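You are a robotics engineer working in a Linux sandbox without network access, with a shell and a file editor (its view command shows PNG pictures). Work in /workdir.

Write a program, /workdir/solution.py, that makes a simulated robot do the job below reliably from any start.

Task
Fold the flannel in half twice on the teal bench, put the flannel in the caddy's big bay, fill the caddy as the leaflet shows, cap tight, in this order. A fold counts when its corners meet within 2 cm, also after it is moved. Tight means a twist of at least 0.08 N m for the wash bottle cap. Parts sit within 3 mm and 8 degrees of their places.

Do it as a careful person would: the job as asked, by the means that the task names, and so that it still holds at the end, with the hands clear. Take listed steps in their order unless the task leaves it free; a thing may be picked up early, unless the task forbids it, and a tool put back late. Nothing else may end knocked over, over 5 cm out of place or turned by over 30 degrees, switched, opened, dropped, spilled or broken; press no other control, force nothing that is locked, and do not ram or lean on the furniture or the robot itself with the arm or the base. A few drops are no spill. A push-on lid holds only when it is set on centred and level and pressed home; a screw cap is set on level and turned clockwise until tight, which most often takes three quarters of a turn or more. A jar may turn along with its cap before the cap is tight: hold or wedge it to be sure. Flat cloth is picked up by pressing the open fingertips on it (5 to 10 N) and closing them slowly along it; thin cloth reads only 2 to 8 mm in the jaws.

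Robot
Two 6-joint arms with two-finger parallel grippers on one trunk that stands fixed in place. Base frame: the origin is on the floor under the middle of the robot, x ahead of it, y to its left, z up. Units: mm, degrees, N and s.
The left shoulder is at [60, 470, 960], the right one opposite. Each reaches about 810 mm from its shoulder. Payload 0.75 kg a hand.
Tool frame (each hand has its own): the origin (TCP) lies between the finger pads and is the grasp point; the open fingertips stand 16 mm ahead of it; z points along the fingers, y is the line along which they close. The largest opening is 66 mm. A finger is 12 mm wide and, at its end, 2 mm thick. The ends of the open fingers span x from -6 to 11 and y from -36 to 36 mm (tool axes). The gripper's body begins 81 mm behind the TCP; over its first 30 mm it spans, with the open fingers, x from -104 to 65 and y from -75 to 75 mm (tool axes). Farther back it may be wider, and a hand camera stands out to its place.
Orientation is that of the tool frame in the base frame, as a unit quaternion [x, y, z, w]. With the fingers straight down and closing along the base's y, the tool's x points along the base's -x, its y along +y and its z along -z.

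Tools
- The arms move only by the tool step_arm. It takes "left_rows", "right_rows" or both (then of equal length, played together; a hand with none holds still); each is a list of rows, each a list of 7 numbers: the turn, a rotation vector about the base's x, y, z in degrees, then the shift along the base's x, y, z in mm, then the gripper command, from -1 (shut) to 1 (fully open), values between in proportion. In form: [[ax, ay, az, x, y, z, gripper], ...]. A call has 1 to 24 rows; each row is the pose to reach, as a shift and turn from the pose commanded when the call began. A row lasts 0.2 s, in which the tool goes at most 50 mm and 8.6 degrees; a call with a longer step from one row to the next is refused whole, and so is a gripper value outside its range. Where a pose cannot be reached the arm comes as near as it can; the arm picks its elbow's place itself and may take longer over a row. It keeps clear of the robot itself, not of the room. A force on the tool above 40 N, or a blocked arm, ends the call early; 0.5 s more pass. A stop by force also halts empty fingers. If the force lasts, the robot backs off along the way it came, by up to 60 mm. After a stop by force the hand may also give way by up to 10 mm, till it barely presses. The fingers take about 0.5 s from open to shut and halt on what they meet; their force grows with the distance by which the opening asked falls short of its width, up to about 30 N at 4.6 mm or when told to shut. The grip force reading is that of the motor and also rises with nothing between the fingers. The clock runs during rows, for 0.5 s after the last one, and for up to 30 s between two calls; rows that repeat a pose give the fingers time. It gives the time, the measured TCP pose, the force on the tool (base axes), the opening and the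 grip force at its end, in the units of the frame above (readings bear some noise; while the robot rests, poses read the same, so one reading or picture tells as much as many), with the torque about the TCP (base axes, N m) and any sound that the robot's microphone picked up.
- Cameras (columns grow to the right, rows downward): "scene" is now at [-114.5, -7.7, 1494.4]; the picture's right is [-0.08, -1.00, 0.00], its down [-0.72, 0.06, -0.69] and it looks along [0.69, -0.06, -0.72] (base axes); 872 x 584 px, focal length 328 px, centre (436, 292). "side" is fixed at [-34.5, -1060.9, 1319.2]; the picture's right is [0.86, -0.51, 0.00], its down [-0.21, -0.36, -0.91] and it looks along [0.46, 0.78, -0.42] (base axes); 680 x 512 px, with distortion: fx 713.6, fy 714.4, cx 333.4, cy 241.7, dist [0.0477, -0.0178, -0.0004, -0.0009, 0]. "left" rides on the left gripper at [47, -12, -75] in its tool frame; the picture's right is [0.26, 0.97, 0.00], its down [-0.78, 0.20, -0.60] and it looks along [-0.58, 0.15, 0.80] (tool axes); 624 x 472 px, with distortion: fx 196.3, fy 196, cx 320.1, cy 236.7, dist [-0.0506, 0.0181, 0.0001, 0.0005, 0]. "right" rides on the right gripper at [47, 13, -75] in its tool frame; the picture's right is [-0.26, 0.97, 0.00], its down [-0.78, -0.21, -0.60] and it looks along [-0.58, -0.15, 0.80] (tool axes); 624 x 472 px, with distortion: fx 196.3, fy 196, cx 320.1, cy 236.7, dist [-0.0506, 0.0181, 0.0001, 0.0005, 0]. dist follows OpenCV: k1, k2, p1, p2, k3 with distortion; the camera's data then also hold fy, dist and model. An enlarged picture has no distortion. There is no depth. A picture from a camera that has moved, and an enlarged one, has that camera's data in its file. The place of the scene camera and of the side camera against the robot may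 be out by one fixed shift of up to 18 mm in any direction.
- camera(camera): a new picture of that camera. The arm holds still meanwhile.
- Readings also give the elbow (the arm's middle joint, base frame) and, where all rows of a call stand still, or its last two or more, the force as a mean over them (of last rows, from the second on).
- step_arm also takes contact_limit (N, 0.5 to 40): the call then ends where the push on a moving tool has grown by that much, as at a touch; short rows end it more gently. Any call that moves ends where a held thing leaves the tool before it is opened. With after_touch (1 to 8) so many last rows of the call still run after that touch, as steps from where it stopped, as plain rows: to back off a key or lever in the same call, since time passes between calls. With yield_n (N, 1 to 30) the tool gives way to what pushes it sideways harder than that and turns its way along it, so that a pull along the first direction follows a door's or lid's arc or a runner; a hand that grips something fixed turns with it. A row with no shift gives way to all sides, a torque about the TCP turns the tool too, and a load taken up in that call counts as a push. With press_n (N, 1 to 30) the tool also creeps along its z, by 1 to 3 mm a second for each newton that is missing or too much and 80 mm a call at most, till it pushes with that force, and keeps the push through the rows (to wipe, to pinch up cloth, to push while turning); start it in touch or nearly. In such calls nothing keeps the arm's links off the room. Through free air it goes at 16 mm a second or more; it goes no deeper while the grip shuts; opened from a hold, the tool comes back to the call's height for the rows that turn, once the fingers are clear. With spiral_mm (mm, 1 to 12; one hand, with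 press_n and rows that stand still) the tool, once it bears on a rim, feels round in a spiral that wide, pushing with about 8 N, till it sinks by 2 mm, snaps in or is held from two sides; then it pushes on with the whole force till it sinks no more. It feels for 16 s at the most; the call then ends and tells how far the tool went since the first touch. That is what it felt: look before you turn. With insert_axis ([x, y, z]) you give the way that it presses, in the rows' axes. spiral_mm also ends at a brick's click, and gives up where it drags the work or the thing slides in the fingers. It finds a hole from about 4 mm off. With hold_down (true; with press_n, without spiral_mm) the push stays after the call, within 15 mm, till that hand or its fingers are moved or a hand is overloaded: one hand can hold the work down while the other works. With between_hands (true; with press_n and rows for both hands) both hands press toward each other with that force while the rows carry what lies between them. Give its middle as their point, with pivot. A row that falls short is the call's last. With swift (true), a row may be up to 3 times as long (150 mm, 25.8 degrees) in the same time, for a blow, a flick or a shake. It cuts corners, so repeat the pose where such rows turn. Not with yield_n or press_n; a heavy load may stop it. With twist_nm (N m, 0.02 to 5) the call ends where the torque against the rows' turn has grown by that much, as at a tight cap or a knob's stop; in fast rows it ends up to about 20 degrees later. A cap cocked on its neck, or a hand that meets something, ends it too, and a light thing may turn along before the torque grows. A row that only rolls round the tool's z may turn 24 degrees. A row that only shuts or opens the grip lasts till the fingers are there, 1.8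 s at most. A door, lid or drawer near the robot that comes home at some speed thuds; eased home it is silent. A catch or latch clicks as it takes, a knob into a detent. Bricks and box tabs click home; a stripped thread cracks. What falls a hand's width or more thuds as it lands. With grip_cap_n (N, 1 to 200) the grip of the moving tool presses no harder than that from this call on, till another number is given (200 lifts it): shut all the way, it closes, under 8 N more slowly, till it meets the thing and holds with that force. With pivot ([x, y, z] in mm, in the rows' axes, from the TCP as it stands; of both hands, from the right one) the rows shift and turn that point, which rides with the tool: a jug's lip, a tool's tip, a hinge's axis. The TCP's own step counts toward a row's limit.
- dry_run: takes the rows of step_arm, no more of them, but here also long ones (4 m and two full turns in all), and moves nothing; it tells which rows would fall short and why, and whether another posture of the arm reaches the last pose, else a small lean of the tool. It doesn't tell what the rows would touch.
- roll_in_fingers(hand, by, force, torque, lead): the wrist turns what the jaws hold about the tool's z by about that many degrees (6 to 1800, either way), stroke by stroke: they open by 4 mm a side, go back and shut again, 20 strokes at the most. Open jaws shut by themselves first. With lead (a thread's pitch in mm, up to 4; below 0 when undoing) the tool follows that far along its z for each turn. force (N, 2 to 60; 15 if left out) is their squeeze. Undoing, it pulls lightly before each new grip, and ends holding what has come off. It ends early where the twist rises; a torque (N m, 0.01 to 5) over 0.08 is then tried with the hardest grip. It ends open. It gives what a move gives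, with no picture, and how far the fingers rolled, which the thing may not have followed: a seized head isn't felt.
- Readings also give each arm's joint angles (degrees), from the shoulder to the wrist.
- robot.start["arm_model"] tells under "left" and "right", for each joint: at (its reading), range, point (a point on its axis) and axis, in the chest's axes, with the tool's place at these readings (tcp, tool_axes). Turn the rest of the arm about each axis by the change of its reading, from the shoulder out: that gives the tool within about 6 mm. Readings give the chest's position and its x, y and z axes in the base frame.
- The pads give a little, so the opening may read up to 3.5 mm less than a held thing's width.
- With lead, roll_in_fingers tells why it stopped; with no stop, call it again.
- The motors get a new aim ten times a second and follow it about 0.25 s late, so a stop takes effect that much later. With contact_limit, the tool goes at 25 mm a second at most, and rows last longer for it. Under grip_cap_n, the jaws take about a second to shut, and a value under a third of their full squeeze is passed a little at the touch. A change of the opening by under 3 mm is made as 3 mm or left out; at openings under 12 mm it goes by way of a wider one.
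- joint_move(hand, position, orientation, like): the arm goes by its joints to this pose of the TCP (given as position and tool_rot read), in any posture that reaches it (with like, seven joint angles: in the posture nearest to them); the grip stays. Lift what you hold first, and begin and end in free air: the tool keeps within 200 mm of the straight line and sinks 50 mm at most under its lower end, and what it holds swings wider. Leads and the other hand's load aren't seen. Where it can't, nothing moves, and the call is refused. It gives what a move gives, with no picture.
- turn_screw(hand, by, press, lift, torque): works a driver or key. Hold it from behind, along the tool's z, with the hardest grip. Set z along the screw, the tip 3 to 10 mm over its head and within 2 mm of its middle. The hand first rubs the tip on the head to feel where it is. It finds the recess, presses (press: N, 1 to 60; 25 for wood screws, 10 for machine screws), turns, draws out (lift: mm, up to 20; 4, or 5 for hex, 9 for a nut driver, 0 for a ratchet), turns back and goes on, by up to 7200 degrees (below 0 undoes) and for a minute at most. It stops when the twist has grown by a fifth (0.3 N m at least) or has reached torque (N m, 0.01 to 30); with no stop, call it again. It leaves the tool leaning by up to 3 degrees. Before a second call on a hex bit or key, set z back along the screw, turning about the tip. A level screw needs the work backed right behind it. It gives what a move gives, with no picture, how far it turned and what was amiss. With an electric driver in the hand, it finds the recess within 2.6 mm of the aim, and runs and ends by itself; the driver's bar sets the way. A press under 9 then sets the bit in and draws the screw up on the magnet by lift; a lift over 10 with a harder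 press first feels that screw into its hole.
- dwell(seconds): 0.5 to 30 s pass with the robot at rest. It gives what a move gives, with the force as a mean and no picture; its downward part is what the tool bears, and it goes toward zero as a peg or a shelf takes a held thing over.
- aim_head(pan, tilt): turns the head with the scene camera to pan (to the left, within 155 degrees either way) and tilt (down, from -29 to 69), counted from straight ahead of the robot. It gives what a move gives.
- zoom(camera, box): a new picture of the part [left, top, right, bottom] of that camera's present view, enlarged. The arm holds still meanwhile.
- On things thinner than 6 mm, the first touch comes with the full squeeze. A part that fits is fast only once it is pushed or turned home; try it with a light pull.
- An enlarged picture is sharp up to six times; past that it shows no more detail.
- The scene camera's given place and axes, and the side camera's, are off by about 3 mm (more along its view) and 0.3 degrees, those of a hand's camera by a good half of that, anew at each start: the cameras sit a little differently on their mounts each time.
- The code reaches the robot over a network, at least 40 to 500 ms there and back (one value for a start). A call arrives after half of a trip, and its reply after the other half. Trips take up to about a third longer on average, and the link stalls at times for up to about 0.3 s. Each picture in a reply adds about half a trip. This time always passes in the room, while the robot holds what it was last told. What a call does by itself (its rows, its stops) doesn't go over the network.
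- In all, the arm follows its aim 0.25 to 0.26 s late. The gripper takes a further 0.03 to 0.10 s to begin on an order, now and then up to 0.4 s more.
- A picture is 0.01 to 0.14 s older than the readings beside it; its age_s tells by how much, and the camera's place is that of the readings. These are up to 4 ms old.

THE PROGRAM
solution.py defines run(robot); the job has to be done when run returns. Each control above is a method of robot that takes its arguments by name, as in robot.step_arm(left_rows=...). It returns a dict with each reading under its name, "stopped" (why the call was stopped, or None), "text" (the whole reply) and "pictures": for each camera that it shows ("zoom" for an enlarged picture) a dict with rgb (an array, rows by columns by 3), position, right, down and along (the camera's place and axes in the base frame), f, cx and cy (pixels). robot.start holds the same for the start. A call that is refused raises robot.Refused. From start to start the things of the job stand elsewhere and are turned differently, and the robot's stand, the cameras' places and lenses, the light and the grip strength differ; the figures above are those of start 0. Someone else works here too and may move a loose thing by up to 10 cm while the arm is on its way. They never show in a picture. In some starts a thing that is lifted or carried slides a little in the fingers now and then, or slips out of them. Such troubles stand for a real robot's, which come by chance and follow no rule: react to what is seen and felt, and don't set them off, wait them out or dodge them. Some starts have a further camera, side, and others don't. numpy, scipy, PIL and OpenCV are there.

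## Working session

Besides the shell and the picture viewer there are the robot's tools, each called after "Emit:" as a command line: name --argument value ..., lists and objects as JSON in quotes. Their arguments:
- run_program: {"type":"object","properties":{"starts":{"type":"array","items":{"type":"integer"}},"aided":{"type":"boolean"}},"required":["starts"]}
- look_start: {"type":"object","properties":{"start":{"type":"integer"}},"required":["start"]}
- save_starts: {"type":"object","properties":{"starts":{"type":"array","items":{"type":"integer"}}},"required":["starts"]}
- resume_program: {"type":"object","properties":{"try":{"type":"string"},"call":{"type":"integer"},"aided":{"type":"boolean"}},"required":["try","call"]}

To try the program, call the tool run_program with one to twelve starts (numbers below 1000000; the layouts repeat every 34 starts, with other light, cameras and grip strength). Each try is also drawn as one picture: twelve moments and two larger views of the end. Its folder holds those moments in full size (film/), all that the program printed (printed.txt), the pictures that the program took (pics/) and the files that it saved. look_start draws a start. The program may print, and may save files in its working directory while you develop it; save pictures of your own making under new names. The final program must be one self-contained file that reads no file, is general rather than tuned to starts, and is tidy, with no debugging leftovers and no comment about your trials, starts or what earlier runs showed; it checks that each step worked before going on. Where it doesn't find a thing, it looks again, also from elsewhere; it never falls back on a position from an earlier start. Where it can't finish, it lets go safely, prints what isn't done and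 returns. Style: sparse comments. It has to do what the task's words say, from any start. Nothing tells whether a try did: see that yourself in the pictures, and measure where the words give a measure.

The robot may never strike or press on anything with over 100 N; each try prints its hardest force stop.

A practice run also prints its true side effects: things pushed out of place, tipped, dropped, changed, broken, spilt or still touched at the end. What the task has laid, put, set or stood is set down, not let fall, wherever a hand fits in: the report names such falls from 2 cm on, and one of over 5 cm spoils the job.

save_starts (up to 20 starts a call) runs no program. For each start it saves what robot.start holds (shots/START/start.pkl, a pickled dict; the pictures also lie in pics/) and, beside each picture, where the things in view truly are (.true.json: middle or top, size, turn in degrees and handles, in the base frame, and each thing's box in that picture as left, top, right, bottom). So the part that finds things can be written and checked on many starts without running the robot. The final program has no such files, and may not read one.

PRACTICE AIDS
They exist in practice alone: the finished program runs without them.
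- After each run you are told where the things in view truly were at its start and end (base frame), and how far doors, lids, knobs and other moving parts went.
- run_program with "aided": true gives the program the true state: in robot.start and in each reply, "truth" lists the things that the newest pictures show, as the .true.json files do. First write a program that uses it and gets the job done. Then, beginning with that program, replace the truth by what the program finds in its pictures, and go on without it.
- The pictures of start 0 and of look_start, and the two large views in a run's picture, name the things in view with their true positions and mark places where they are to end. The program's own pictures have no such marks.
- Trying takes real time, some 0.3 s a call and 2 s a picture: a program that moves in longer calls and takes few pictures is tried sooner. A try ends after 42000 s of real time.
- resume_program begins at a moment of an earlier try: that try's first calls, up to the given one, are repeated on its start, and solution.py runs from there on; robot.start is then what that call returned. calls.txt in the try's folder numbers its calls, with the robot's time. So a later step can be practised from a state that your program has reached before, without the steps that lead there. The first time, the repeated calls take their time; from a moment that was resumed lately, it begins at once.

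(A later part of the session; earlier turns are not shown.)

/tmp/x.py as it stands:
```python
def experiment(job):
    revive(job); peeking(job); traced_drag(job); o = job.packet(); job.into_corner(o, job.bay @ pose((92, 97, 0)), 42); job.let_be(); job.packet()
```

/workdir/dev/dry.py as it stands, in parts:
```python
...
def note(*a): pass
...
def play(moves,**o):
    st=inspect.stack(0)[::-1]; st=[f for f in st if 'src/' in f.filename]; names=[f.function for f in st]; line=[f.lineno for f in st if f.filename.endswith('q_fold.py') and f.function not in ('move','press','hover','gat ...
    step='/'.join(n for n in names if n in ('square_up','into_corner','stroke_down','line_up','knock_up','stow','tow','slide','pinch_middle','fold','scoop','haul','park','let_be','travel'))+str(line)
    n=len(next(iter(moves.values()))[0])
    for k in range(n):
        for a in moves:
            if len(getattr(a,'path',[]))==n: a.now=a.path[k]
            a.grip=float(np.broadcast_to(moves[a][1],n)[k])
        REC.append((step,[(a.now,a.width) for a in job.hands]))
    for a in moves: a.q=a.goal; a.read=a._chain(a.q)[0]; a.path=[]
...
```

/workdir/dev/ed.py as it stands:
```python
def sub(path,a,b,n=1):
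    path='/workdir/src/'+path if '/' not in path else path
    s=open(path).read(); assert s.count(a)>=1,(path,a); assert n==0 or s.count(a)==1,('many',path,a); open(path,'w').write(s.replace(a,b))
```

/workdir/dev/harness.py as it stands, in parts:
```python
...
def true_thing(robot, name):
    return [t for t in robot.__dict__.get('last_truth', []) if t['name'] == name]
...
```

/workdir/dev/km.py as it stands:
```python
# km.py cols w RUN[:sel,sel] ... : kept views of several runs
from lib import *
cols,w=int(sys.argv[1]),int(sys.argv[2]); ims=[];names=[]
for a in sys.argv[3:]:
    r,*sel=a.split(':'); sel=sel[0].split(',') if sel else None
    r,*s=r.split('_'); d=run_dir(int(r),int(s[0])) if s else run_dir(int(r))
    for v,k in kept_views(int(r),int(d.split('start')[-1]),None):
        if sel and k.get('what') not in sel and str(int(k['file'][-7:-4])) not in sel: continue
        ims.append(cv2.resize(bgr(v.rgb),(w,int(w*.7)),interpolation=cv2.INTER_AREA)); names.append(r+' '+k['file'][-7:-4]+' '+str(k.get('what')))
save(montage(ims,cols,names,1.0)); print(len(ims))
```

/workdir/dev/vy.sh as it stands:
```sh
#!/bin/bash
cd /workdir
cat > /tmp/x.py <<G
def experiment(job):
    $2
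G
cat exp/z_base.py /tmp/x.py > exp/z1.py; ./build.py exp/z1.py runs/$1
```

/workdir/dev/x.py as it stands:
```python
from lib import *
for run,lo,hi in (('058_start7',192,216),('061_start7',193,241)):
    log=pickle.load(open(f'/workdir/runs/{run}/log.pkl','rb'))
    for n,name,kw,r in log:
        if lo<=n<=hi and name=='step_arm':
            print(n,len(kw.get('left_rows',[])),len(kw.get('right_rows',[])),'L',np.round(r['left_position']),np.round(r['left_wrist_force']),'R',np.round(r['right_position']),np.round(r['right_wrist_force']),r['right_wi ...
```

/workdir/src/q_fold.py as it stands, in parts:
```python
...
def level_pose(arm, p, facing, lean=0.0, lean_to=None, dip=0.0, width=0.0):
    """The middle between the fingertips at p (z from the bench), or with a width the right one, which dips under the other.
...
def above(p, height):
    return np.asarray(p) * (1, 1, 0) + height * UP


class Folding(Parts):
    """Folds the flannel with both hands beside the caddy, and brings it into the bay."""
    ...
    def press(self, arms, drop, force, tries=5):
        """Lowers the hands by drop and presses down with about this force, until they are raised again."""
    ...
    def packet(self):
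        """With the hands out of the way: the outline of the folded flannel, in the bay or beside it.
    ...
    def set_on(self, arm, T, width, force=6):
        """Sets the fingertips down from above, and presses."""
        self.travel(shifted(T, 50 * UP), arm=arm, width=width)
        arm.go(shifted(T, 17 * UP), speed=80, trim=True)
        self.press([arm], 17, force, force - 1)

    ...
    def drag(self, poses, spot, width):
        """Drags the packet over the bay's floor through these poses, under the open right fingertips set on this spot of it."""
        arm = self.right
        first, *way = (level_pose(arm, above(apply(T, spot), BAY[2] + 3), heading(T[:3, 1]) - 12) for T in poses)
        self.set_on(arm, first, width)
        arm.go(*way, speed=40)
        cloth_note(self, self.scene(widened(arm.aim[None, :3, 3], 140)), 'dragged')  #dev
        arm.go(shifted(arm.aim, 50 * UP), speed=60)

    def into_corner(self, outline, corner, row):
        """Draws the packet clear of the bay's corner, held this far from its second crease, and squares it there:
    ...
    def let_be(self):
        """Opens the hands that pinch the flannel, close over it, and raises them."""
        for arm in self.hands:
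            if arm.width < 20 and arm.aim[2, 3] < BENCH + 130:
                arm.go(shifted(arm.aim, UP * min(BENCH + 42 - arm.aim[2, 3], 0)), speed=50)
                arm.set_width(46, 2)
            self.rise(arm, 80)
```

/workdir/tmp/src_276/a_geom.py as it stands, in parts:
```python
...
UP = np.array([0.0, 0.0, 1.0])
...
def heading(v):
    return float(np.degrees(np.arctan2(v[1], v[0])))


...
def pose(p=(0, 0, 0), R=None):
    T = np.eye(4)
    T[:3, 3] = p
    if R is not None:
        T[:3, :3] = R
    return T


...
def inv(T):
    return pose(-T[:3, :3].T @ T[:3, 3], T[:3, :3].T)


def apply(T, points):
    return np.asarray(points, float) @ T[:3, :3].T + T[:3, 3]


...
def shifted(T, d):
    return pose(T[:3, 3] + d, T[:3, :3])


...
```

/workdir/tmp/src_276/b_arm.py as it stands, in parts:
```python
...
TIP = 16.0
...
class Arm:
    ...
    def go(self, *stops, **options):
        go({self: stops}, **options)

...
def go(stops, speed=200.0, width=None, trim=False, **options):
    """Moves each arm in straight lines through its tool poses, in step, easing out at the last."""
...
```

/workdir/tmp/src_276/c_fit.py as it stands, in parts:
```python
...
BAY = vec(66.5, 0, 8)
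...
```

View /workdir/tmp/a.png

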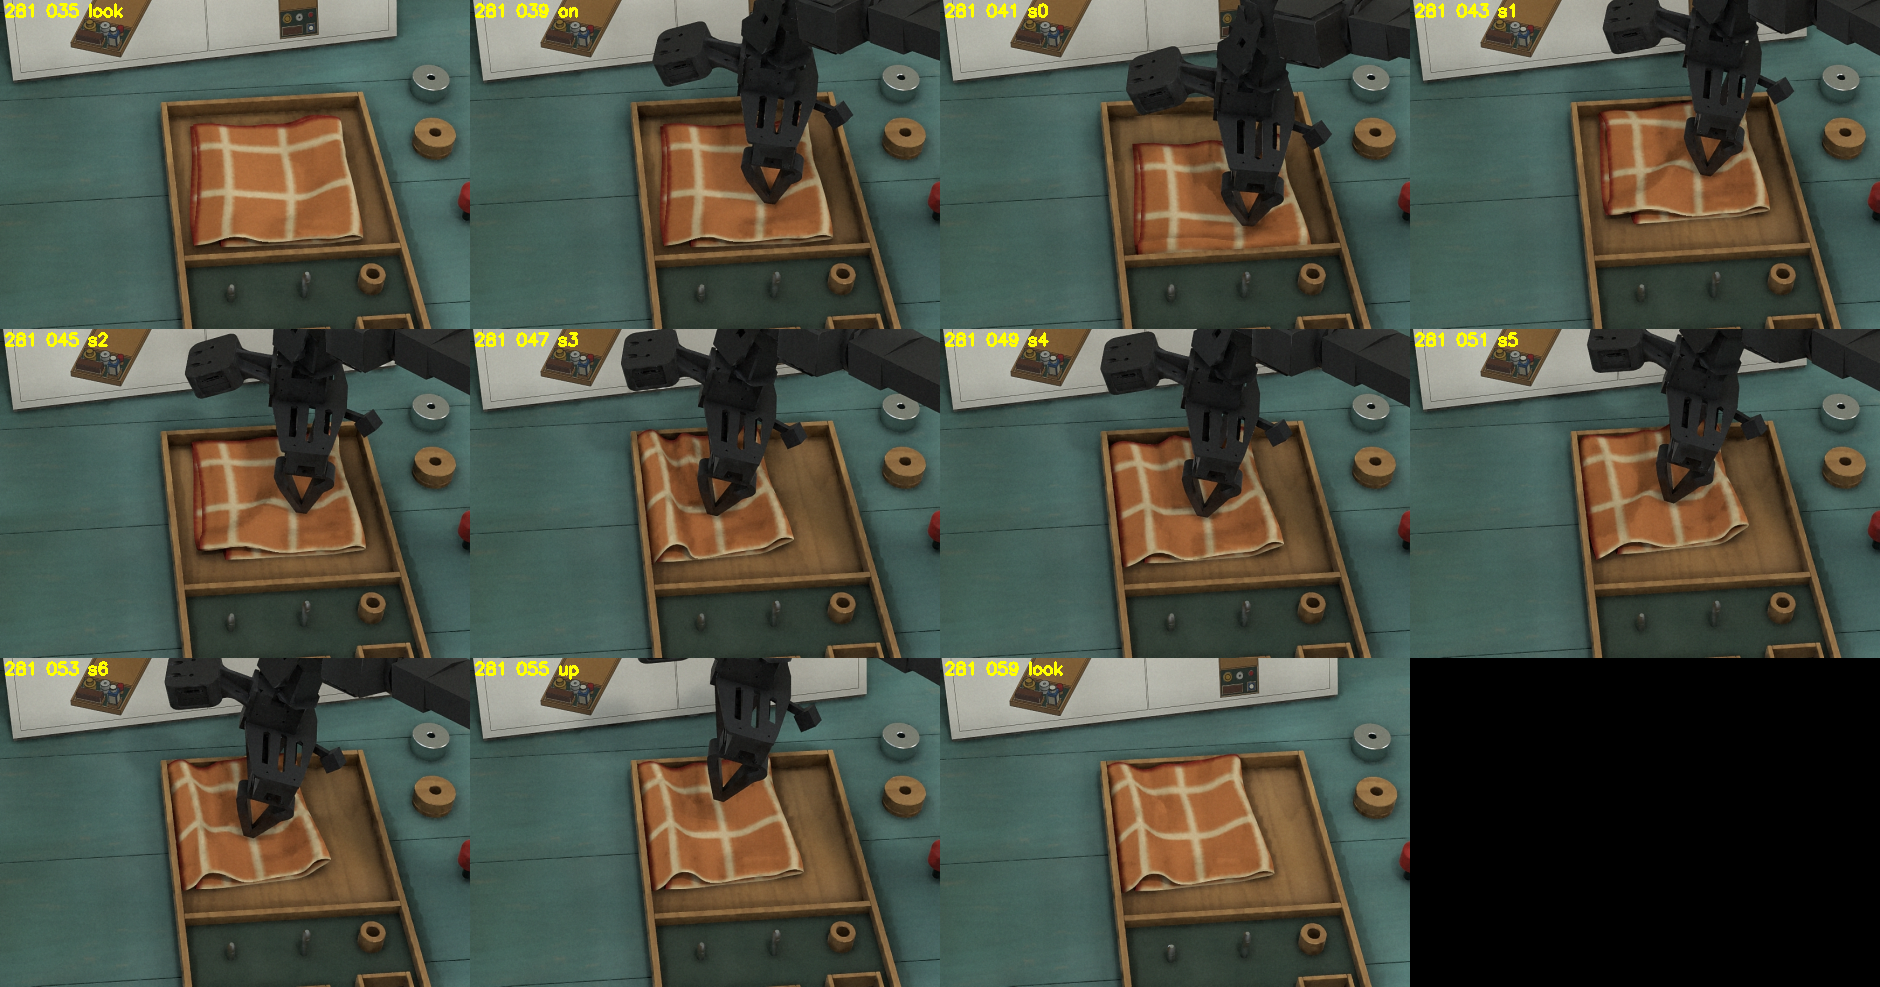

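```bash
cd /workdir && cat >> exp/z_base.py <<'E'
def forced(job, f):
    set_on = Folding.set_on
    Folding.set_on = lambda self, arm, T, width, force=6: set_on(self, arm, T, width, f)
def knock(job, row=42):
    job.into_corner(job.o, job.bay @ pose((92, 97, 0)), row); job.let_be(); job.o = job.packet()
E
dev/vy.sh 280_start1096/ck_cal.pkl 'revive(job); peeking(job); forced(job, 6); job.o = job.packet(); knock(job)'; grep -n "def go" -A42 src/b_arm.py | tail -62
```

```text
resume at call 31
2524 lines
235-
236-    def raised(self, T, height):
237-        """T lifted to at least this height over the bench, and drawn in if it has to be."""
238-        T = shifted(T, UP * max(BENCH + height - T[2, 3], 0))
239-        while self.stretch(T) > 0:
240-            T = shifted(T, -2 * toward(self.bearing(T[:3, 3])))
241-        return T
242-
243-    def arc(self, start, end, step=130.0):
244-        """Poses from start to end on an arc about the shoulder, so as to stay within reach and not wind or flip the wrist."""
245-        def unswung(T):
246-            way = self.bearing(T[:3, 3])
247-            turn = rot(UP * -way * DEG)
248-            roll = wrap(facing_of(T) - way)
249-            return vec(way, roll), pose(turn @ (T[:3, 3] - self.shoulder), rot(UP * -roll * DEG) @ turn @ T[:3, :3])
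250-
251-        (a, A), (b, B) = unswung(start), unswung(end)
252-        count = int(max(norm(end[:3, 3] - start[:3, 3]), 3 * abs(b - a)[1], 200 * norm(gap(B, A)[3:])) / step) + 1
253-        poses, least = [], min(20, self.bend(start)[1] - 1, self.bend(end)[1] - 1)
254-        for s in np.linspace(0, 1, count + 1):
255-            (way, roll), T = (a + (b - a) * s) * DEG, nudged(A, gap(B, A) * s)
256-            T = pose(self.shoulder + rot(UP * way) @ T[:3, 3], rot(UP * (way + roll)) @ T[:3, :3])
257-            while self.bend(T)[1] < least:
258-                T[:3, :3] = rot(toward(way / DEG + 90) * 2 * DEG) @ T[:3, :3]
259-            poses.append(self.raised(T, -99))
260-        return poses[:-1] + [end]
261-
262-    def swing(self, T, speed=230.0, **options):
263-        self.go(*self.arc(self.aim, T)[1:], speed=speed, **options)
264-
265-    def settle(self, T, point=(0, 0, 0), within=0.8, depth=1.2, turn=1.0, tries=6):
266-        """Corrects the pose until this point of the tool lies so near to where T would have it."""
267-        for left in range(tries, -1, -1):
268-            now = self.T
269-            miss, twist = apply(T, point) - apply(now, point), gap(T, now)[3:]
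270-            near = norm(miss[:2]) <= within and abs(miss[2]) <= depth and norm(twist) <= turn * DEG
271-            note('   settle', miss, twist / DEG)  #dev
272-            if near or not left:
273-                return near
274-            R = rot(twist * np.clip(2 * norm(twist) / (turn * DEG) - 1, 0, 1)) @ now[:3, :3]
275-            miss[2] *= np.clip(2 * abs(miss[2]) / depth - 1, 0, 1)
--
314:def go(stops, speed=200.0, width=None, trim=False, **options):
315-    """Moves each arm in straight lines through its tool poses, in step, easing out at the last."""
316-    paths = {arm: [arm.aim] for arm in stops}
317-    legs = list(zip(*stops.values()))
318-    for leg in legs:
319-        steps = {arm: gap(T, paths[arm][-1]) for arm, T in zip(stops, leg)}
320-        shift, turn = (max(norm(d[part]) for d in steps.values()) for part in (slice(3), slice(3, 6)))
321-        count = int(max(shift / (0.2 * speed), turn / (min(7.5, speed / 15) * DEG))) + 1
322-        shares = np.arange(1, count + 1) / count
323-        if leg is legs[-1] and max(shift, 200 * turn) / count > 10:
324-            shares = np.r_[shares[:-1], 1 - 0.4 / count, 1 - 0.12 / count, 1 - 0.02 / count, 1]
325-        for arm, path in paths.items():
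326-            path += [nudged(path[-1], steps[arm] * s) for s in shares]
327-    play({arm: (arm.commands(path[1:], trim), arm.grip_for(width)) for arm, path in paths.items()}, **options)
328-
329-
330-def set_widths(arms, width, rows=1, **options):
331-    """Moves the fingers, over so many rows, with the arms still."""
332-    play({arm: ([arm.command] * rows, np.linspace(arm.grip, arm.grip_for(width), rows + 1)[1:])
333-          for arm in arms}, **options)
```

Emit:
resume_program --try "276_start1096" --call 221 --aided true

```text
start 1096: the program ran to its end; ended at 609 s after 15 calls; force stops 0; side effects: none; picture: runs/282_start1096/film.png
truly, at the start (base frame, mm): flannel middle [473.0, 139.0, 741.0], its own corners [[279.0, 246.0, 741.0], [364.0, -44.0, 741.0], [657.0, 36.0, 741.0], [572.0, 326.0, 743.0]], 100% lying open; teal bench top [620.0, -20.0, 740.0], turned -90.0 degrees; caddy's big bay top [551.0, -170.0, 748.0], turned -90.0 degrees; velvet record brush middle [380.0, -457.0, 758.0], turned 79.0 degrees; record wash bottle middle [300.0, -397.0, 780.0], turned 140.0 degrees; record weight middle [536.0, -434.0, 758.0], turned -77.0 degrees; spindle adapter middle [678.0, -541.0, 749.0], turned 123.0 degrees; spindle adapter middle [672.0, -350.0, 749.0], turned 26.0 degrees; stylus brush middle [502.0, -345.0, 760.0], turned 83.0 degrees; wash bottle cap middle [505.0, -545.0, 749.0], turned -125.0 degrees; record care caddy middle [485.0, -170.0, 761.0], turned -90.0 degrees; brush stand middle [595.0, -335.0, 749.0], turned -180.0 degrees
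truly, at the end (base frame, mm): flannel middle [576.0, -158.0, 753.0], its own corners [[642.0, -92.0, 749.0], [643.0, -82.0, 751.0], [643.0, -82.0, 749.0], [643.0, -103.0, 750.0]], 27% lying open; teal bench top [620.0, -20.0, 740.0], turned -90.0 degrees; caddy's big bay top [552.0, -170.0, 748.0], turned -90.0 degrees; velvet record brush middle [380.0, -457.0, 758.0], turned 79.0 degrees; record wash bottle middle [300.0, -397.0, 780.0], turned 140.0 degrees; record weight middle [536.0, -434.0, 758.0], turned -77.0 degrees; spindle adapter middle [678.0, -541.0, 749.0], turned 123.0 degrees; spindle adapter middle [672.0, -350.0, 749.0], turned 26.0 degrees; stylus brush middle [502.0, -345.0, 760.0], turned 83.0 degrees; wash bottle cap middle [505.0, -545.0, 749.0], turned -125.0 degrees; brush stand middle [595.0, -335.0, 749.0], turned -180.0 degrees; record care caddy middle [485.0, -170.0, 761.0], turned -90.0 degrees
```

```bash
cd /workdir/dev; grep -v -e TRUE -e follow ../runs/282_start1096/notes.txt | cut -c1-190; sed -n 221,232p ../runs/276_start1096/calls.txt; tail -14 ../runs/282_start1096/calls.txt
```

```text
[34 579s] packet [[-73.0, 87.0], [-71.0, -69.0], [74.0, -76.0], [77.0, 71.0]] [164.72 158.62] -2.30 45.00
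[35 579s] PEEK look [[-21, -28, 1], [-22, -41, 2], [-18, -22, 4], [-17, -25, 6]] top 22.00 max 20
[35 579s] creases [169.95 166.02]
[35 579s]   knock 153.14 -170.55 -161.06 short 146.13
[38 589s]   press [('right', '10.1 push 6.0 f 5.0', array([-2.7, -1.8]))]
[45 607s] packet [[-53.0, 93.0], [-43.0, -60.0], [102.0, -65.0], [93.0, 89.0]] [159. 161.] 0.96 45.00
[46 607s] PEEK look [[-2, -19, 1], [-1, -30, 2], [-1, -9, 1], [-1, -9, 3]] top 18.00 max 21
[46 607s] creases [144.96 150.98]
[46 607s] END wall 64.45 cpu 1.70
221 576.0 s zoom
222 581.3 s step_arm
223 583.5 s step_arm
224 585.0 s step_arm
225 590.9 s step_arm
226 593.5 s step_arm
227 595.5 s step_arm
228 597.7 s step_arm
229 601.9 s step_arm
230 602.4 s zoom
231 607.8 s step_arm
232 610.0 s step_arm
223 578.9 s joint_move
224 579.4 s zoom
225 580.6 s zoom
226 585.6 s step_arm
227 587.8 s step_arm
228 589.4 s step_arm
229 595.2 s step_arm
230 597.8 s step_arm
231 598.4 s zoom
232 600.6 s step_arm
233 602.8 s step_arm
234 606.9 s step_arm
235 607.4 s zoom
236 608.5 s zoom
```

```bash
cd /workdir && sed -n 160,234p src/b_arm.py; sed -n 277,313p src/b_arm.py; cd dev; python3 km.py 3 600 282:dragged,look
```

```text
        """Takes in that the camera, at the present joint readings, truly stands at this pose."""
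        self.sightings.append((self.q.copy(), camera, np.linalg.inv(cov + spread(0.3, 0.08))))
        for _ in range(3):
            A, b = np.diag(DOUBT ** -2), -self.error / DOUBT ** 2
            for q, seen, weight in self.sightings:
                T, H = self._camera_slopes(q)
                miss = gap(seen, T)
                weight = weight / (1 + (miss @ weight @ miss / 60 if _ else 0))
                A, b = A + H.T @ weight @ H, b + H.T @ weight @ miss
            self.error_cov = np.linalg.inv(A)
            self.error = self.error + self.error_cov @ b
        self.aim = self._true(self.goal)[0]

    # Moving

    def _lead(self, q):
        """How far each joint's command has to lead it: by its sag, by its friction on the side it moves to,
        and by what it gives under the tool's downward push."""
        T, J, points = self._chain(q)
        out = norm(((T[:3, 3] + points[4]) / 2 - self.shoulder)[:2])
        low = vec(-0.32, 0.1 - 0.0042 * out, -0.92, -0.04, -0.17, -0.2)
        high = vec(0.3, 0.28 - 0.0014 * out, -0.14, 0.08, 0.12, 0.25)
        return ((high + low) + self.trend * (high - low)) / 2 * DEG + self.bias - self.push * J[2] / STIFFNESS

    def rest(self):
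        """Takes the arm to be held just where it is, as it is after a stop."""
        self.trend, self.bias, self.push, self.adrift = np.zeros(6), np.zeros(6), 0.0, True
        self.command, self.aim, self.goal = self._chain(self.q + self._lead(self.q))[0], self.T, self.q

    def sync(self):
        """In free air: sets the commanded pose outright, if a stop has left it unknown, and bends a straight elbow."""
        if not self.adrift:
            return
        self.rest()
        T = self.commands([self.raised(self.aim, -99)])[0]
        half = rotvec_of(T[:3, :3]) / 2
        quaternion = np.r_[unit(half) * np.sin(norm(half)), np.cos(norm(half))]
        try:
            self.take(self.robot.joint_move(hand=self.side, position=T[:3, 3].tolist(), orientation=quaternion.tolist(),
                                             like=self.value("joint angles").tolist()))
        except self.robot.Refused:
            return self.rest()
        self.command, self.aim, self.goal, self.adrift = T, self.T, self.q, False

    def commands(self, path, trim=False):
        """The commands that take the tool along these poses. With trim, the last move's miss is made up for."""
        q, commands = self.q, []
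        if path[-1][2, 3] > self.aim[2, 3] + 8:
            self.push = 0.0
        for T in path:
            goal = self._solve(T, q, self._true)
            trend = np.clip(self.trend + (goal - q) / (0.08 * DEG), -1, 1)
            if trim and not commands:
                gain = np.where(trend * self.trend > 0, 1.0, 0.55) * vec(0.7, 0.7, 0.65, 0.45, 0.45, 0.45)
                self.bias = np.clip(self.bias + gain * (self.goal - q), -1.5 * DEG, 1.5 * DEG)
            self.bias = self.bias * np.exp(-np.abs(goal - q).max() / (40 * DEG))
            q, self.trend = goal, trend
            commands.append(self.holding(q))
        self.aim, self.goal = path[-1], q
        return commands

    def holding(self, q):
        aim = q + self._lead(q)
        aim[2] = max(aim[2], 15 * DEG)
        return self._chain(aim)[0]

    def follow(self, path, width=None, trim=False, **options):
        """Plays tool poses, one a row."""
        play({self: (self.commands(path, trim), self.grip_for(width))}, **options)

    def grip_for(self, width):
        return self.grip if width is None else np.clip(np.asarray(width) / 33 - 1, -1, 1)

    def go(self, *stops, **options):
        go({self: stops}, **options)
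            self.follow([goal], trim=True)

    def set_width(self, width, rows=1, **options):
        set_widths([self], width, rows, **options)


def play(moves, **options):
    """Sends commanded poses and grips, the same number for each arm."""
    arms = list(moves)
    count = len(moves[arms[0]][0])
    rows = {arm: [] for arm in arms}
    last = {arm: arm.command for arm in arms}
    for k in range(count):
        steps = {arm: gap(moves[arm][0][k], last[arm]) for arm in arms}
        parts = int(max(max(norm(d[:3]) / 49, norm(d[3:]) / (8.4 * DEG)) for d in steps.values())) + 1
        for arm in arms:
            grip = np.broadcast_to(moves[arm][1], count)[k]
            rows[arm] += [(nudged(last[arm], steps[arm] * (i + 1) / parts), grip) for i in range(parts)]
            last[arm] = moves[arm][0][k]
    for first in range(0, len(rows[arms[0]]), 24):
        call = {}
        for arm in arms:
            batch = [(gap(T, arm.command), grip) for T, grip in rows[arm][first:first + 24]]
            call[f"{arm.side}_rows"] = [[float(v) for v in (*np.degrees(d[3:]), *d[:3], grip)] for d, grip in batch]
        reply = arms[0].robot.step_arm(**call, **options)
        stop = reply["stopped"] or next((name for name in reply if "out of reach" in name), None)
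        for arm in arms:
            arm.take(reply)
            arm.command, arm.grip = rows[arm][first:first + 24][-1]
            if norm(gap(arm.command, arm.read) * vec(1, 1, 1, 200, 200, 200)) > 70:
                stop = stop or f"the {arm.side} hand did not get there"
        if stop:
            for arm in arms:
                arm.rest()
            raise Stopped(stop)


3
```

View /workdir/tmp/a.png

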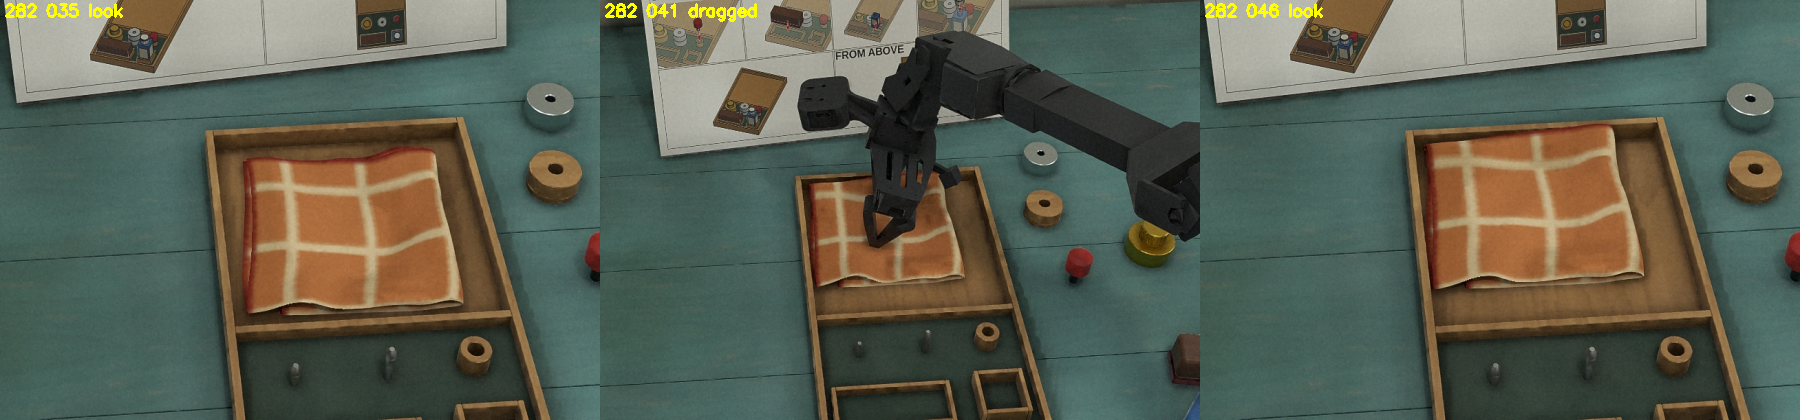

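```bash
cd /workdir/dev && cat > /tmp/e.py <<'E'
from ed import sub
sub('q_fold.py', '''        self.set_on(arm, first, width)
        arm.go(*way, speed=40)
''', '''        self.set_on(arm, first, width, 9)
        for T in way:
            arm.go(T, speed=35)
''')
sub('q_fold.py', '''        self.press([arm], 17, force, force - 1)''', '''        self.press([arm], 17, force, 4 if force > 2 else 1)''')
E
python3 - < /tmp/e.py; cd ..; dev/vy.sh 280_start1096/ck_cal.pkl 'revive(job); peeking(job); job.o = job.packet(); knock(job)'
```

```text
resume at call 31
2525 lines
```

Emit:
resume_program --try "276_start1096" --call 221 --aided true

```text
start 1096: the program ran to its end; ended at 615 s after 20 calls; force stops 0; side effects: none; picture: runs/283_start1096/film.png
truly, at the start (base frame, mm): flannel middle [473.0, 139.0, 741.0], its own corners [[279.0, 246.0, 741.0], [364.0, -44.0, 741.0], [657.0, 36.0, 741.0], [572.0, 326.0, 743.0]], 100% lying open; teal bench top [620.0, -20.0, 740.0], turned -90.0 degrees; caddy's big bay top [551.0, -170.0, 748.0], turned -90.0 degrees; velvet record brush middle [380.0, -457.0, 758.0], turned 79.0 degrees; record wash bottle middle [300.0, -397.0, 780.0], turned 140.0 degrees; record weight middle [536.0, -434.0, 758.0], turned -77.0 degrees; spindle adapter middle [678.0, -541.0, 749.0], turned 123.0 degrees; spindle adapter middle [672.0, -350.0, 749.0], turned 26.0 degrees; stylus brush middle [502.0, -345.0, 760.0], turned 83.0 degrees; wash bottle cap middle [505.0, -545.0, 749.0], turned -125.0 degrees; record care caddy middle [485.0, -170.0, 761.0], turned -90.0 degrees; brush stand middle [595.0, -335.0, 749.0], turned -180.0 degrees
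truly, at the end (base frame, mm): flannel middle [581.0, -143.0, 755.0], its own corners [[637.0, -78.0, 749.0], [643.0, -74.0, 752.0], [642.0, -74.0, 750.0], [641.0, -91.0, 750.0]], 24% lying open; teal bench top [620.0, -20.0, 740.0], turned -90.0 degrees; caddy's big bay top [552.0, -170.0, 748.0], turned -90.0 degrees; velvet record brush middle [380.0, -457.0, 758.0], turned 79.0 degrees; record wash bottle middle [300.0, -397.0, 780.0], turned 140.0 degrees; record weight middle [536.0, -434.0, 758.0], turned -77.0 degrees; spindle adapter middle [678.0, -541.0, 749.0], turned 123.0 degrees; spindle adapter middle [672.0, -350.0, 749.0], turned 26.0 degrees; stylus brush middle [502.0, -345.0, 760.0], turned 83.0 degrees; wash bottle cap middle [505.0, -545.0, 749.0], turned -125.0 degrees; brush stand middle [595.0, -335.0, 749.0], turned -180.0 degrees; record care caddy middle [485.0, -170.0, 761.0], turned -90.0 degrees
```

```bash
cd /workdir/dev; grep -v -e TRUE ../runs/283_start1096/notes.txt | cut -c1-190; python3 km.py 3 600 283:dragged,look
```

```text
[34 579s] follow 0.88 860 [ 0.04 -0.03  0.1  -0.03  0.01 -0.01]
[34 579s] packet [[-73.0, 87.0], [-71.0, -69.0], [74.0, -76.0], [77.0, 71.0]] [164.72 158.62] -2.30 45.00
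[35 579s] PEEK look [[-21, -28, 1], [-22, -41, 2], [-18, -22, 4], [-17, -25, 6]] top 22.00 max 20
[35 579s] creases [169.95 166.02]
[35 579s]   knock 153.14 -170.55 -161.06 short 146.13
[38 589s]   press [('right', '9.6 push 9.0 f 8.8', array([-5.6, -3.3]))]
[50 613s] follow 0.91 828 [ 0.1  -0.11 -0.07 -0.05  0.02 -0.01]
[50 613s] packet [[-41.0, 95.0], [-41.0, -40.0], [110.0, -45.0], [101.0, 96.0]] [155.94 144.26] 0.50 45.00
[51 613s] PEEK look [[-7, -5, 1], [-3, -18, 2], [-2, -1, 2], [-1, -1, 4]] top 26.00 max 17
[51 613s] creases [133.01 133.96]
[51 613s] END wall 99.00 cpu 1.74
3
```

View /workdir/tmp/a.png

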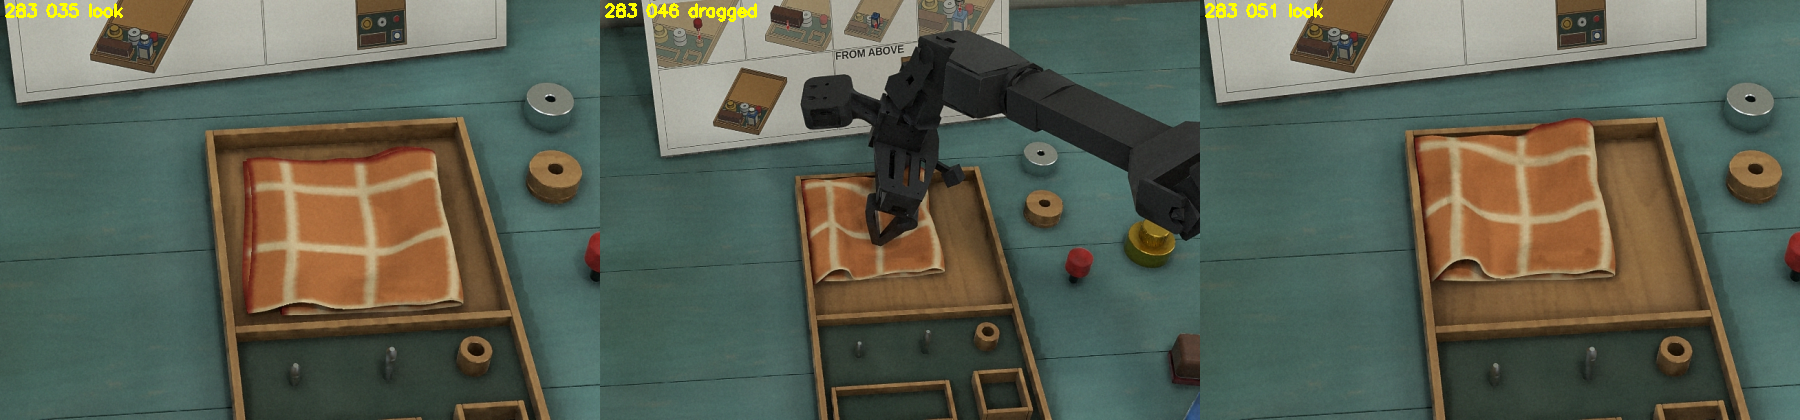

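```bash
cd /workdir && cat >> exp/z_base.py <<'E'
def quiet_drag(job, force=6, speed=40):
    def drag(poses, spot, width):
        arm = job.right; corner = job.bay @ pose((92, 97, 0))
        first, *way = (level_pose(arm, above(apply(T, spot), BAY[2] + 3), heading(T[:3, 1]) - 12) for T in poses)
        def tell(what):
            f = true_thing(job.robot, 'flannel'); tip = apply(inv(corner) @ arm.T, (4, 0, TIP)) - (0, 0, BAY[2])
            note(what, 'tip', tip.round(1), 'tilt %.1f' % (66 * arm.T[2, 1]), 'mid-tip', (np.array(f[0]['centre']) - job.tb - tip)[:2].round(), np.round((np.array(f[0]['own_corners']) - job.tb)[[0, 3, 2, 1], :2]).astype(int).tolist())
        job.set_on(arm, first, width, force); tell('on')
        for k, T in enumerate(way):
            arm.go(T, speed=speed); tell('s%d' % k)
        arm.go(shifted(arm.aim, 50 * UP), speed=60); tell('up')
    Folding.drag = lambda self, *a: drag(*a[:3])
E
dev/vy.sh 280_start1096/ck_cal.pkl 'revive(job); peeking(job); quiet_drag(job); job.o = job.packet(); knock(job); knock(job, 58)'
```

```text
resume at call 31
2537 lines
```

Emit:
resume_program --try "276_start1096" --call 221 --aided true

```text
start 1096: the program ran to its end; ended at 648 s after 35 calls; force stops 0; side effects: none; picture: runs/284_start1096/film.png
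truly, at the start (base frame, mm): flannel middle [473.0, 139.0, 741.0], its own corners [[279.0, 246.0, 741.0], [364.0, -44.0, 741.0], [657.0, 36.0, 741.0], [572.0, 326.0, 743.0]], 100% lying open; teal bench top [620.0, -20.0, 740.0], turned -90.0 degrees; caddy's big bay top [551.0, -170.0, 748.0], turned -90.0 degrees; velvet record brush middle [380.0, -457.0, 758.0], turned 79.0 degrees; record wash bottle middle [300.0, -397.0, 780.0], turned 140.0 degrees; record weight middle [536.0, -434.0, 758.0], turned -77.0 degrees; spindle adapter middle [678.0, -541.0, 749.0], turned 123.0 degrees; spindle adapter middle [672.0, -350.0, 749.0], turned 26.0 degrees; stylus brush middle [502.0, -345.0, 760.0], turned 83.0 degrees; wash bottle cap middle [505.0, -545.0, 749.0], turned -125.0 degrees; record care caddy middle [485.0, -170.0, 761.0], turned -90.0 degrees; brush stand middle [595.0, -335.0, 749.0], turned -180.0 degrees
truly, at the end (base frame, mm): flannel middle [581.0, -140.0, 755.0], its own corners [[635.0, -78.0, 749.0], [643.0, -74.0, 752.0], [642.0, -74.0, 750.0], [640.0, -90.0, 751.0]], 23% lying open; teal bench top [620.0, -20.0, 740.0], turned -90.0 degrees; caddy's big bay top [552.0, -170.0, 748.0], turned -90.0 degrees; velvet record brush middle [380.0, -457.0, 758.0], turned 79.0 degrees; record wash bottle middle [300.0, -397.0, 780.0], turned 140.0 degrees; record weight middle [536.0, -434.0, 758.0], turned -77.0 degrees; spindle adapter middle [678.0, -541.0, 749.0], turned 123.0 degrees; spindle adapter middle [672.0, -350.0, 749.0], turned 26.0 degrees; stylus brush middle [502.0, -345.0, 760.0], turned 83.0 degrees; wash bottle cap middle [505.0, -545.0, 749.0], turned -125.0 degrees; brush stand middle [595.0, -335.0, 749.0], turned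 -180.0 degrees; record care caddy middle [485.0, -170.0, 761.0], turned -90.0 degrees
```

```bash
cd /workdir/dev; grep -v -e TRUE -e follow -e packet ../runs/284_start1096/notes.txt | cut -c1-190; python3 km.py 3 600 284:dragged,look
```

```text
[35 579s] PEEK look [[-21, -28, 1], [-22, -41, 2], [-18, -22, 4], [-17, -25, 6]] top 22.00 max 20
[35 579s] creases [169.95 166.02]
[35 579s]   knock 153.14 -170.55 -161.06 short 146.13
[38 589s]   press [('right', '10.2 push 6.0 f 5.3', array([0.2, 0.1]))]
[38 589s] on tip [ -91.3 -123.9    2.2] tilt 0.1 mid-tip [-1. 29.] [[-20, -28], [-22, -41], [-18, -21], [-17, -24]]
[39 591s] s0 tip [-117.4 -124.4    2.4] tilt -0.2 mid-tip [ 2. 28.] [[-44, -27], [-45, -40], [-41, -21], [-42, -25]]
[40 594s] s1 tip [ -56.8 -125.3    2.2] tilt 0.6 mid-tip [-8. 28.] [[-2, -28], [-1, -41], [-1, -20], [-1, -22]]
[41 595s] s2 tip [ -67.3 -128.     2.6] tilt 0.3 mid-tip [-5. 29.] [[-1, -31], [-2, -44], [-1, -23], [-1, -24]]
[42 598s] s3 tip [-65.3 -73.1   2.8] tilt -0.3 mid-tip [-8. 15.] [[-8, -1], [-8, -3], [-6, -1], [-5, -1]]
[43 600s] s4 tip [-69.2 -88.5   2.5] tilt 0.1 mid-tip [-7. 19.] [[-9, -1], [-11, -10], [-7, -1], [-6, -1]]
[44 601s] s5 tip [-51.8 -90.4   2.7] tilt 0.5 mid-tip [-14.  19.] [[-3, -2], [-2, -12], [-1, -1], [-1, -1]]
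[45 603s] s6 tip [-57.8 -77.4   3.1] tilt 0.0 mid-tip [-12.  16.] [[-3, -2], [-4, -4], [-1, -1], [-1, -1]]
[46 605s] up tip [-58.8 -72.8  57.5] tilt -0.7 mid-tip [-12.   9.] [[-3, -2], [-4, -5], [-1, -1], [-1, -1]]
[50 611s] PEEK look [[-3, -2, 1], [-4, -5, 2], [-1, -1, 2], [-1, -1, 3]] top 27.00 max 5
[50 611s] creases [147.06 121.94]
[50 611s]   knock 146 -141.81 -128.30 short 119.14
[53 622s]   press [('right', '9.6 push 6.0 f 2.0', array([0.8, 0.4]))]
[54 623s]   press [('right', '9.4 push 10.0 f 4.9', array([-2.1, -0.8]))]
[54 623s] on tip [-68.  -67.3   2.7] tilt -0.0 mid-tip [-3.  3.] [[-3, -2], [-4, -5], [-1, -1], [-1, -1]]
[55 626s] s0 tip [-119.8 -101.     2.4] tilt -0.2 mid-tip [2. 7.] [[-49, -32], [-52, -39], [-46, -22], [-45, -18]]
[56 628s] s1 tip [ -57.3 -100.6    2.4] tilt 0.7 mid-tip [-3.  6.] [[-5, -34], [-2, -43], [-2, -23], [-1, -20]]
[57 630s] s2 tip [ -68.3 -106.     2.1] tilt 0.2 mid-tip [-1.  7.] [[-2, -38], [-1, -47], [-1, -27], [-1, -24]]
[58 632s] s3 tip [-64.  -60.5   2.9] tilt -0.2 mid-tip [-2.  1.] [[-3, -1], [-1, -15], [-2, -1], [-1, -1]]
[59 634s] s4 tip [-70.9 -73.3   2.7] tilt 0.3 mid-tip [-1.  4.] [[-2, -5], [-3, -15], [-1, -1], [-1, -1]]
[60 636s] s5 tip [-52.4 -74.9   2.4] tilt 0.3 mid-tip [-7.  5.] [[-10, -7], [-4, -18], [-2, -1], [-1, -1]]
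[61 637s] s6 tip [-55.  -68.3   2.9] tilt -0.4 mid-tip [-5.  3.] [[-9, -5], [-4, -16], [-2, -1], [-1, -1]]
[62 639s] up tip [-62.  -55.7  54.6] tilt 0.1 mid-tip [ -1. -11.] [[-9, -5], [-4, -17], [-2, -1], [-1, -1]]
[66 646s] PEEK look [[-9, -5, 1], [-4, -17, 3], [-2, -1, 2], [-1, -1, 4]] top 27.00 max 16
[66 646s] creases [130.01 130.06]
[66 646s] END wall 154.51 cpu 2.24
3
```

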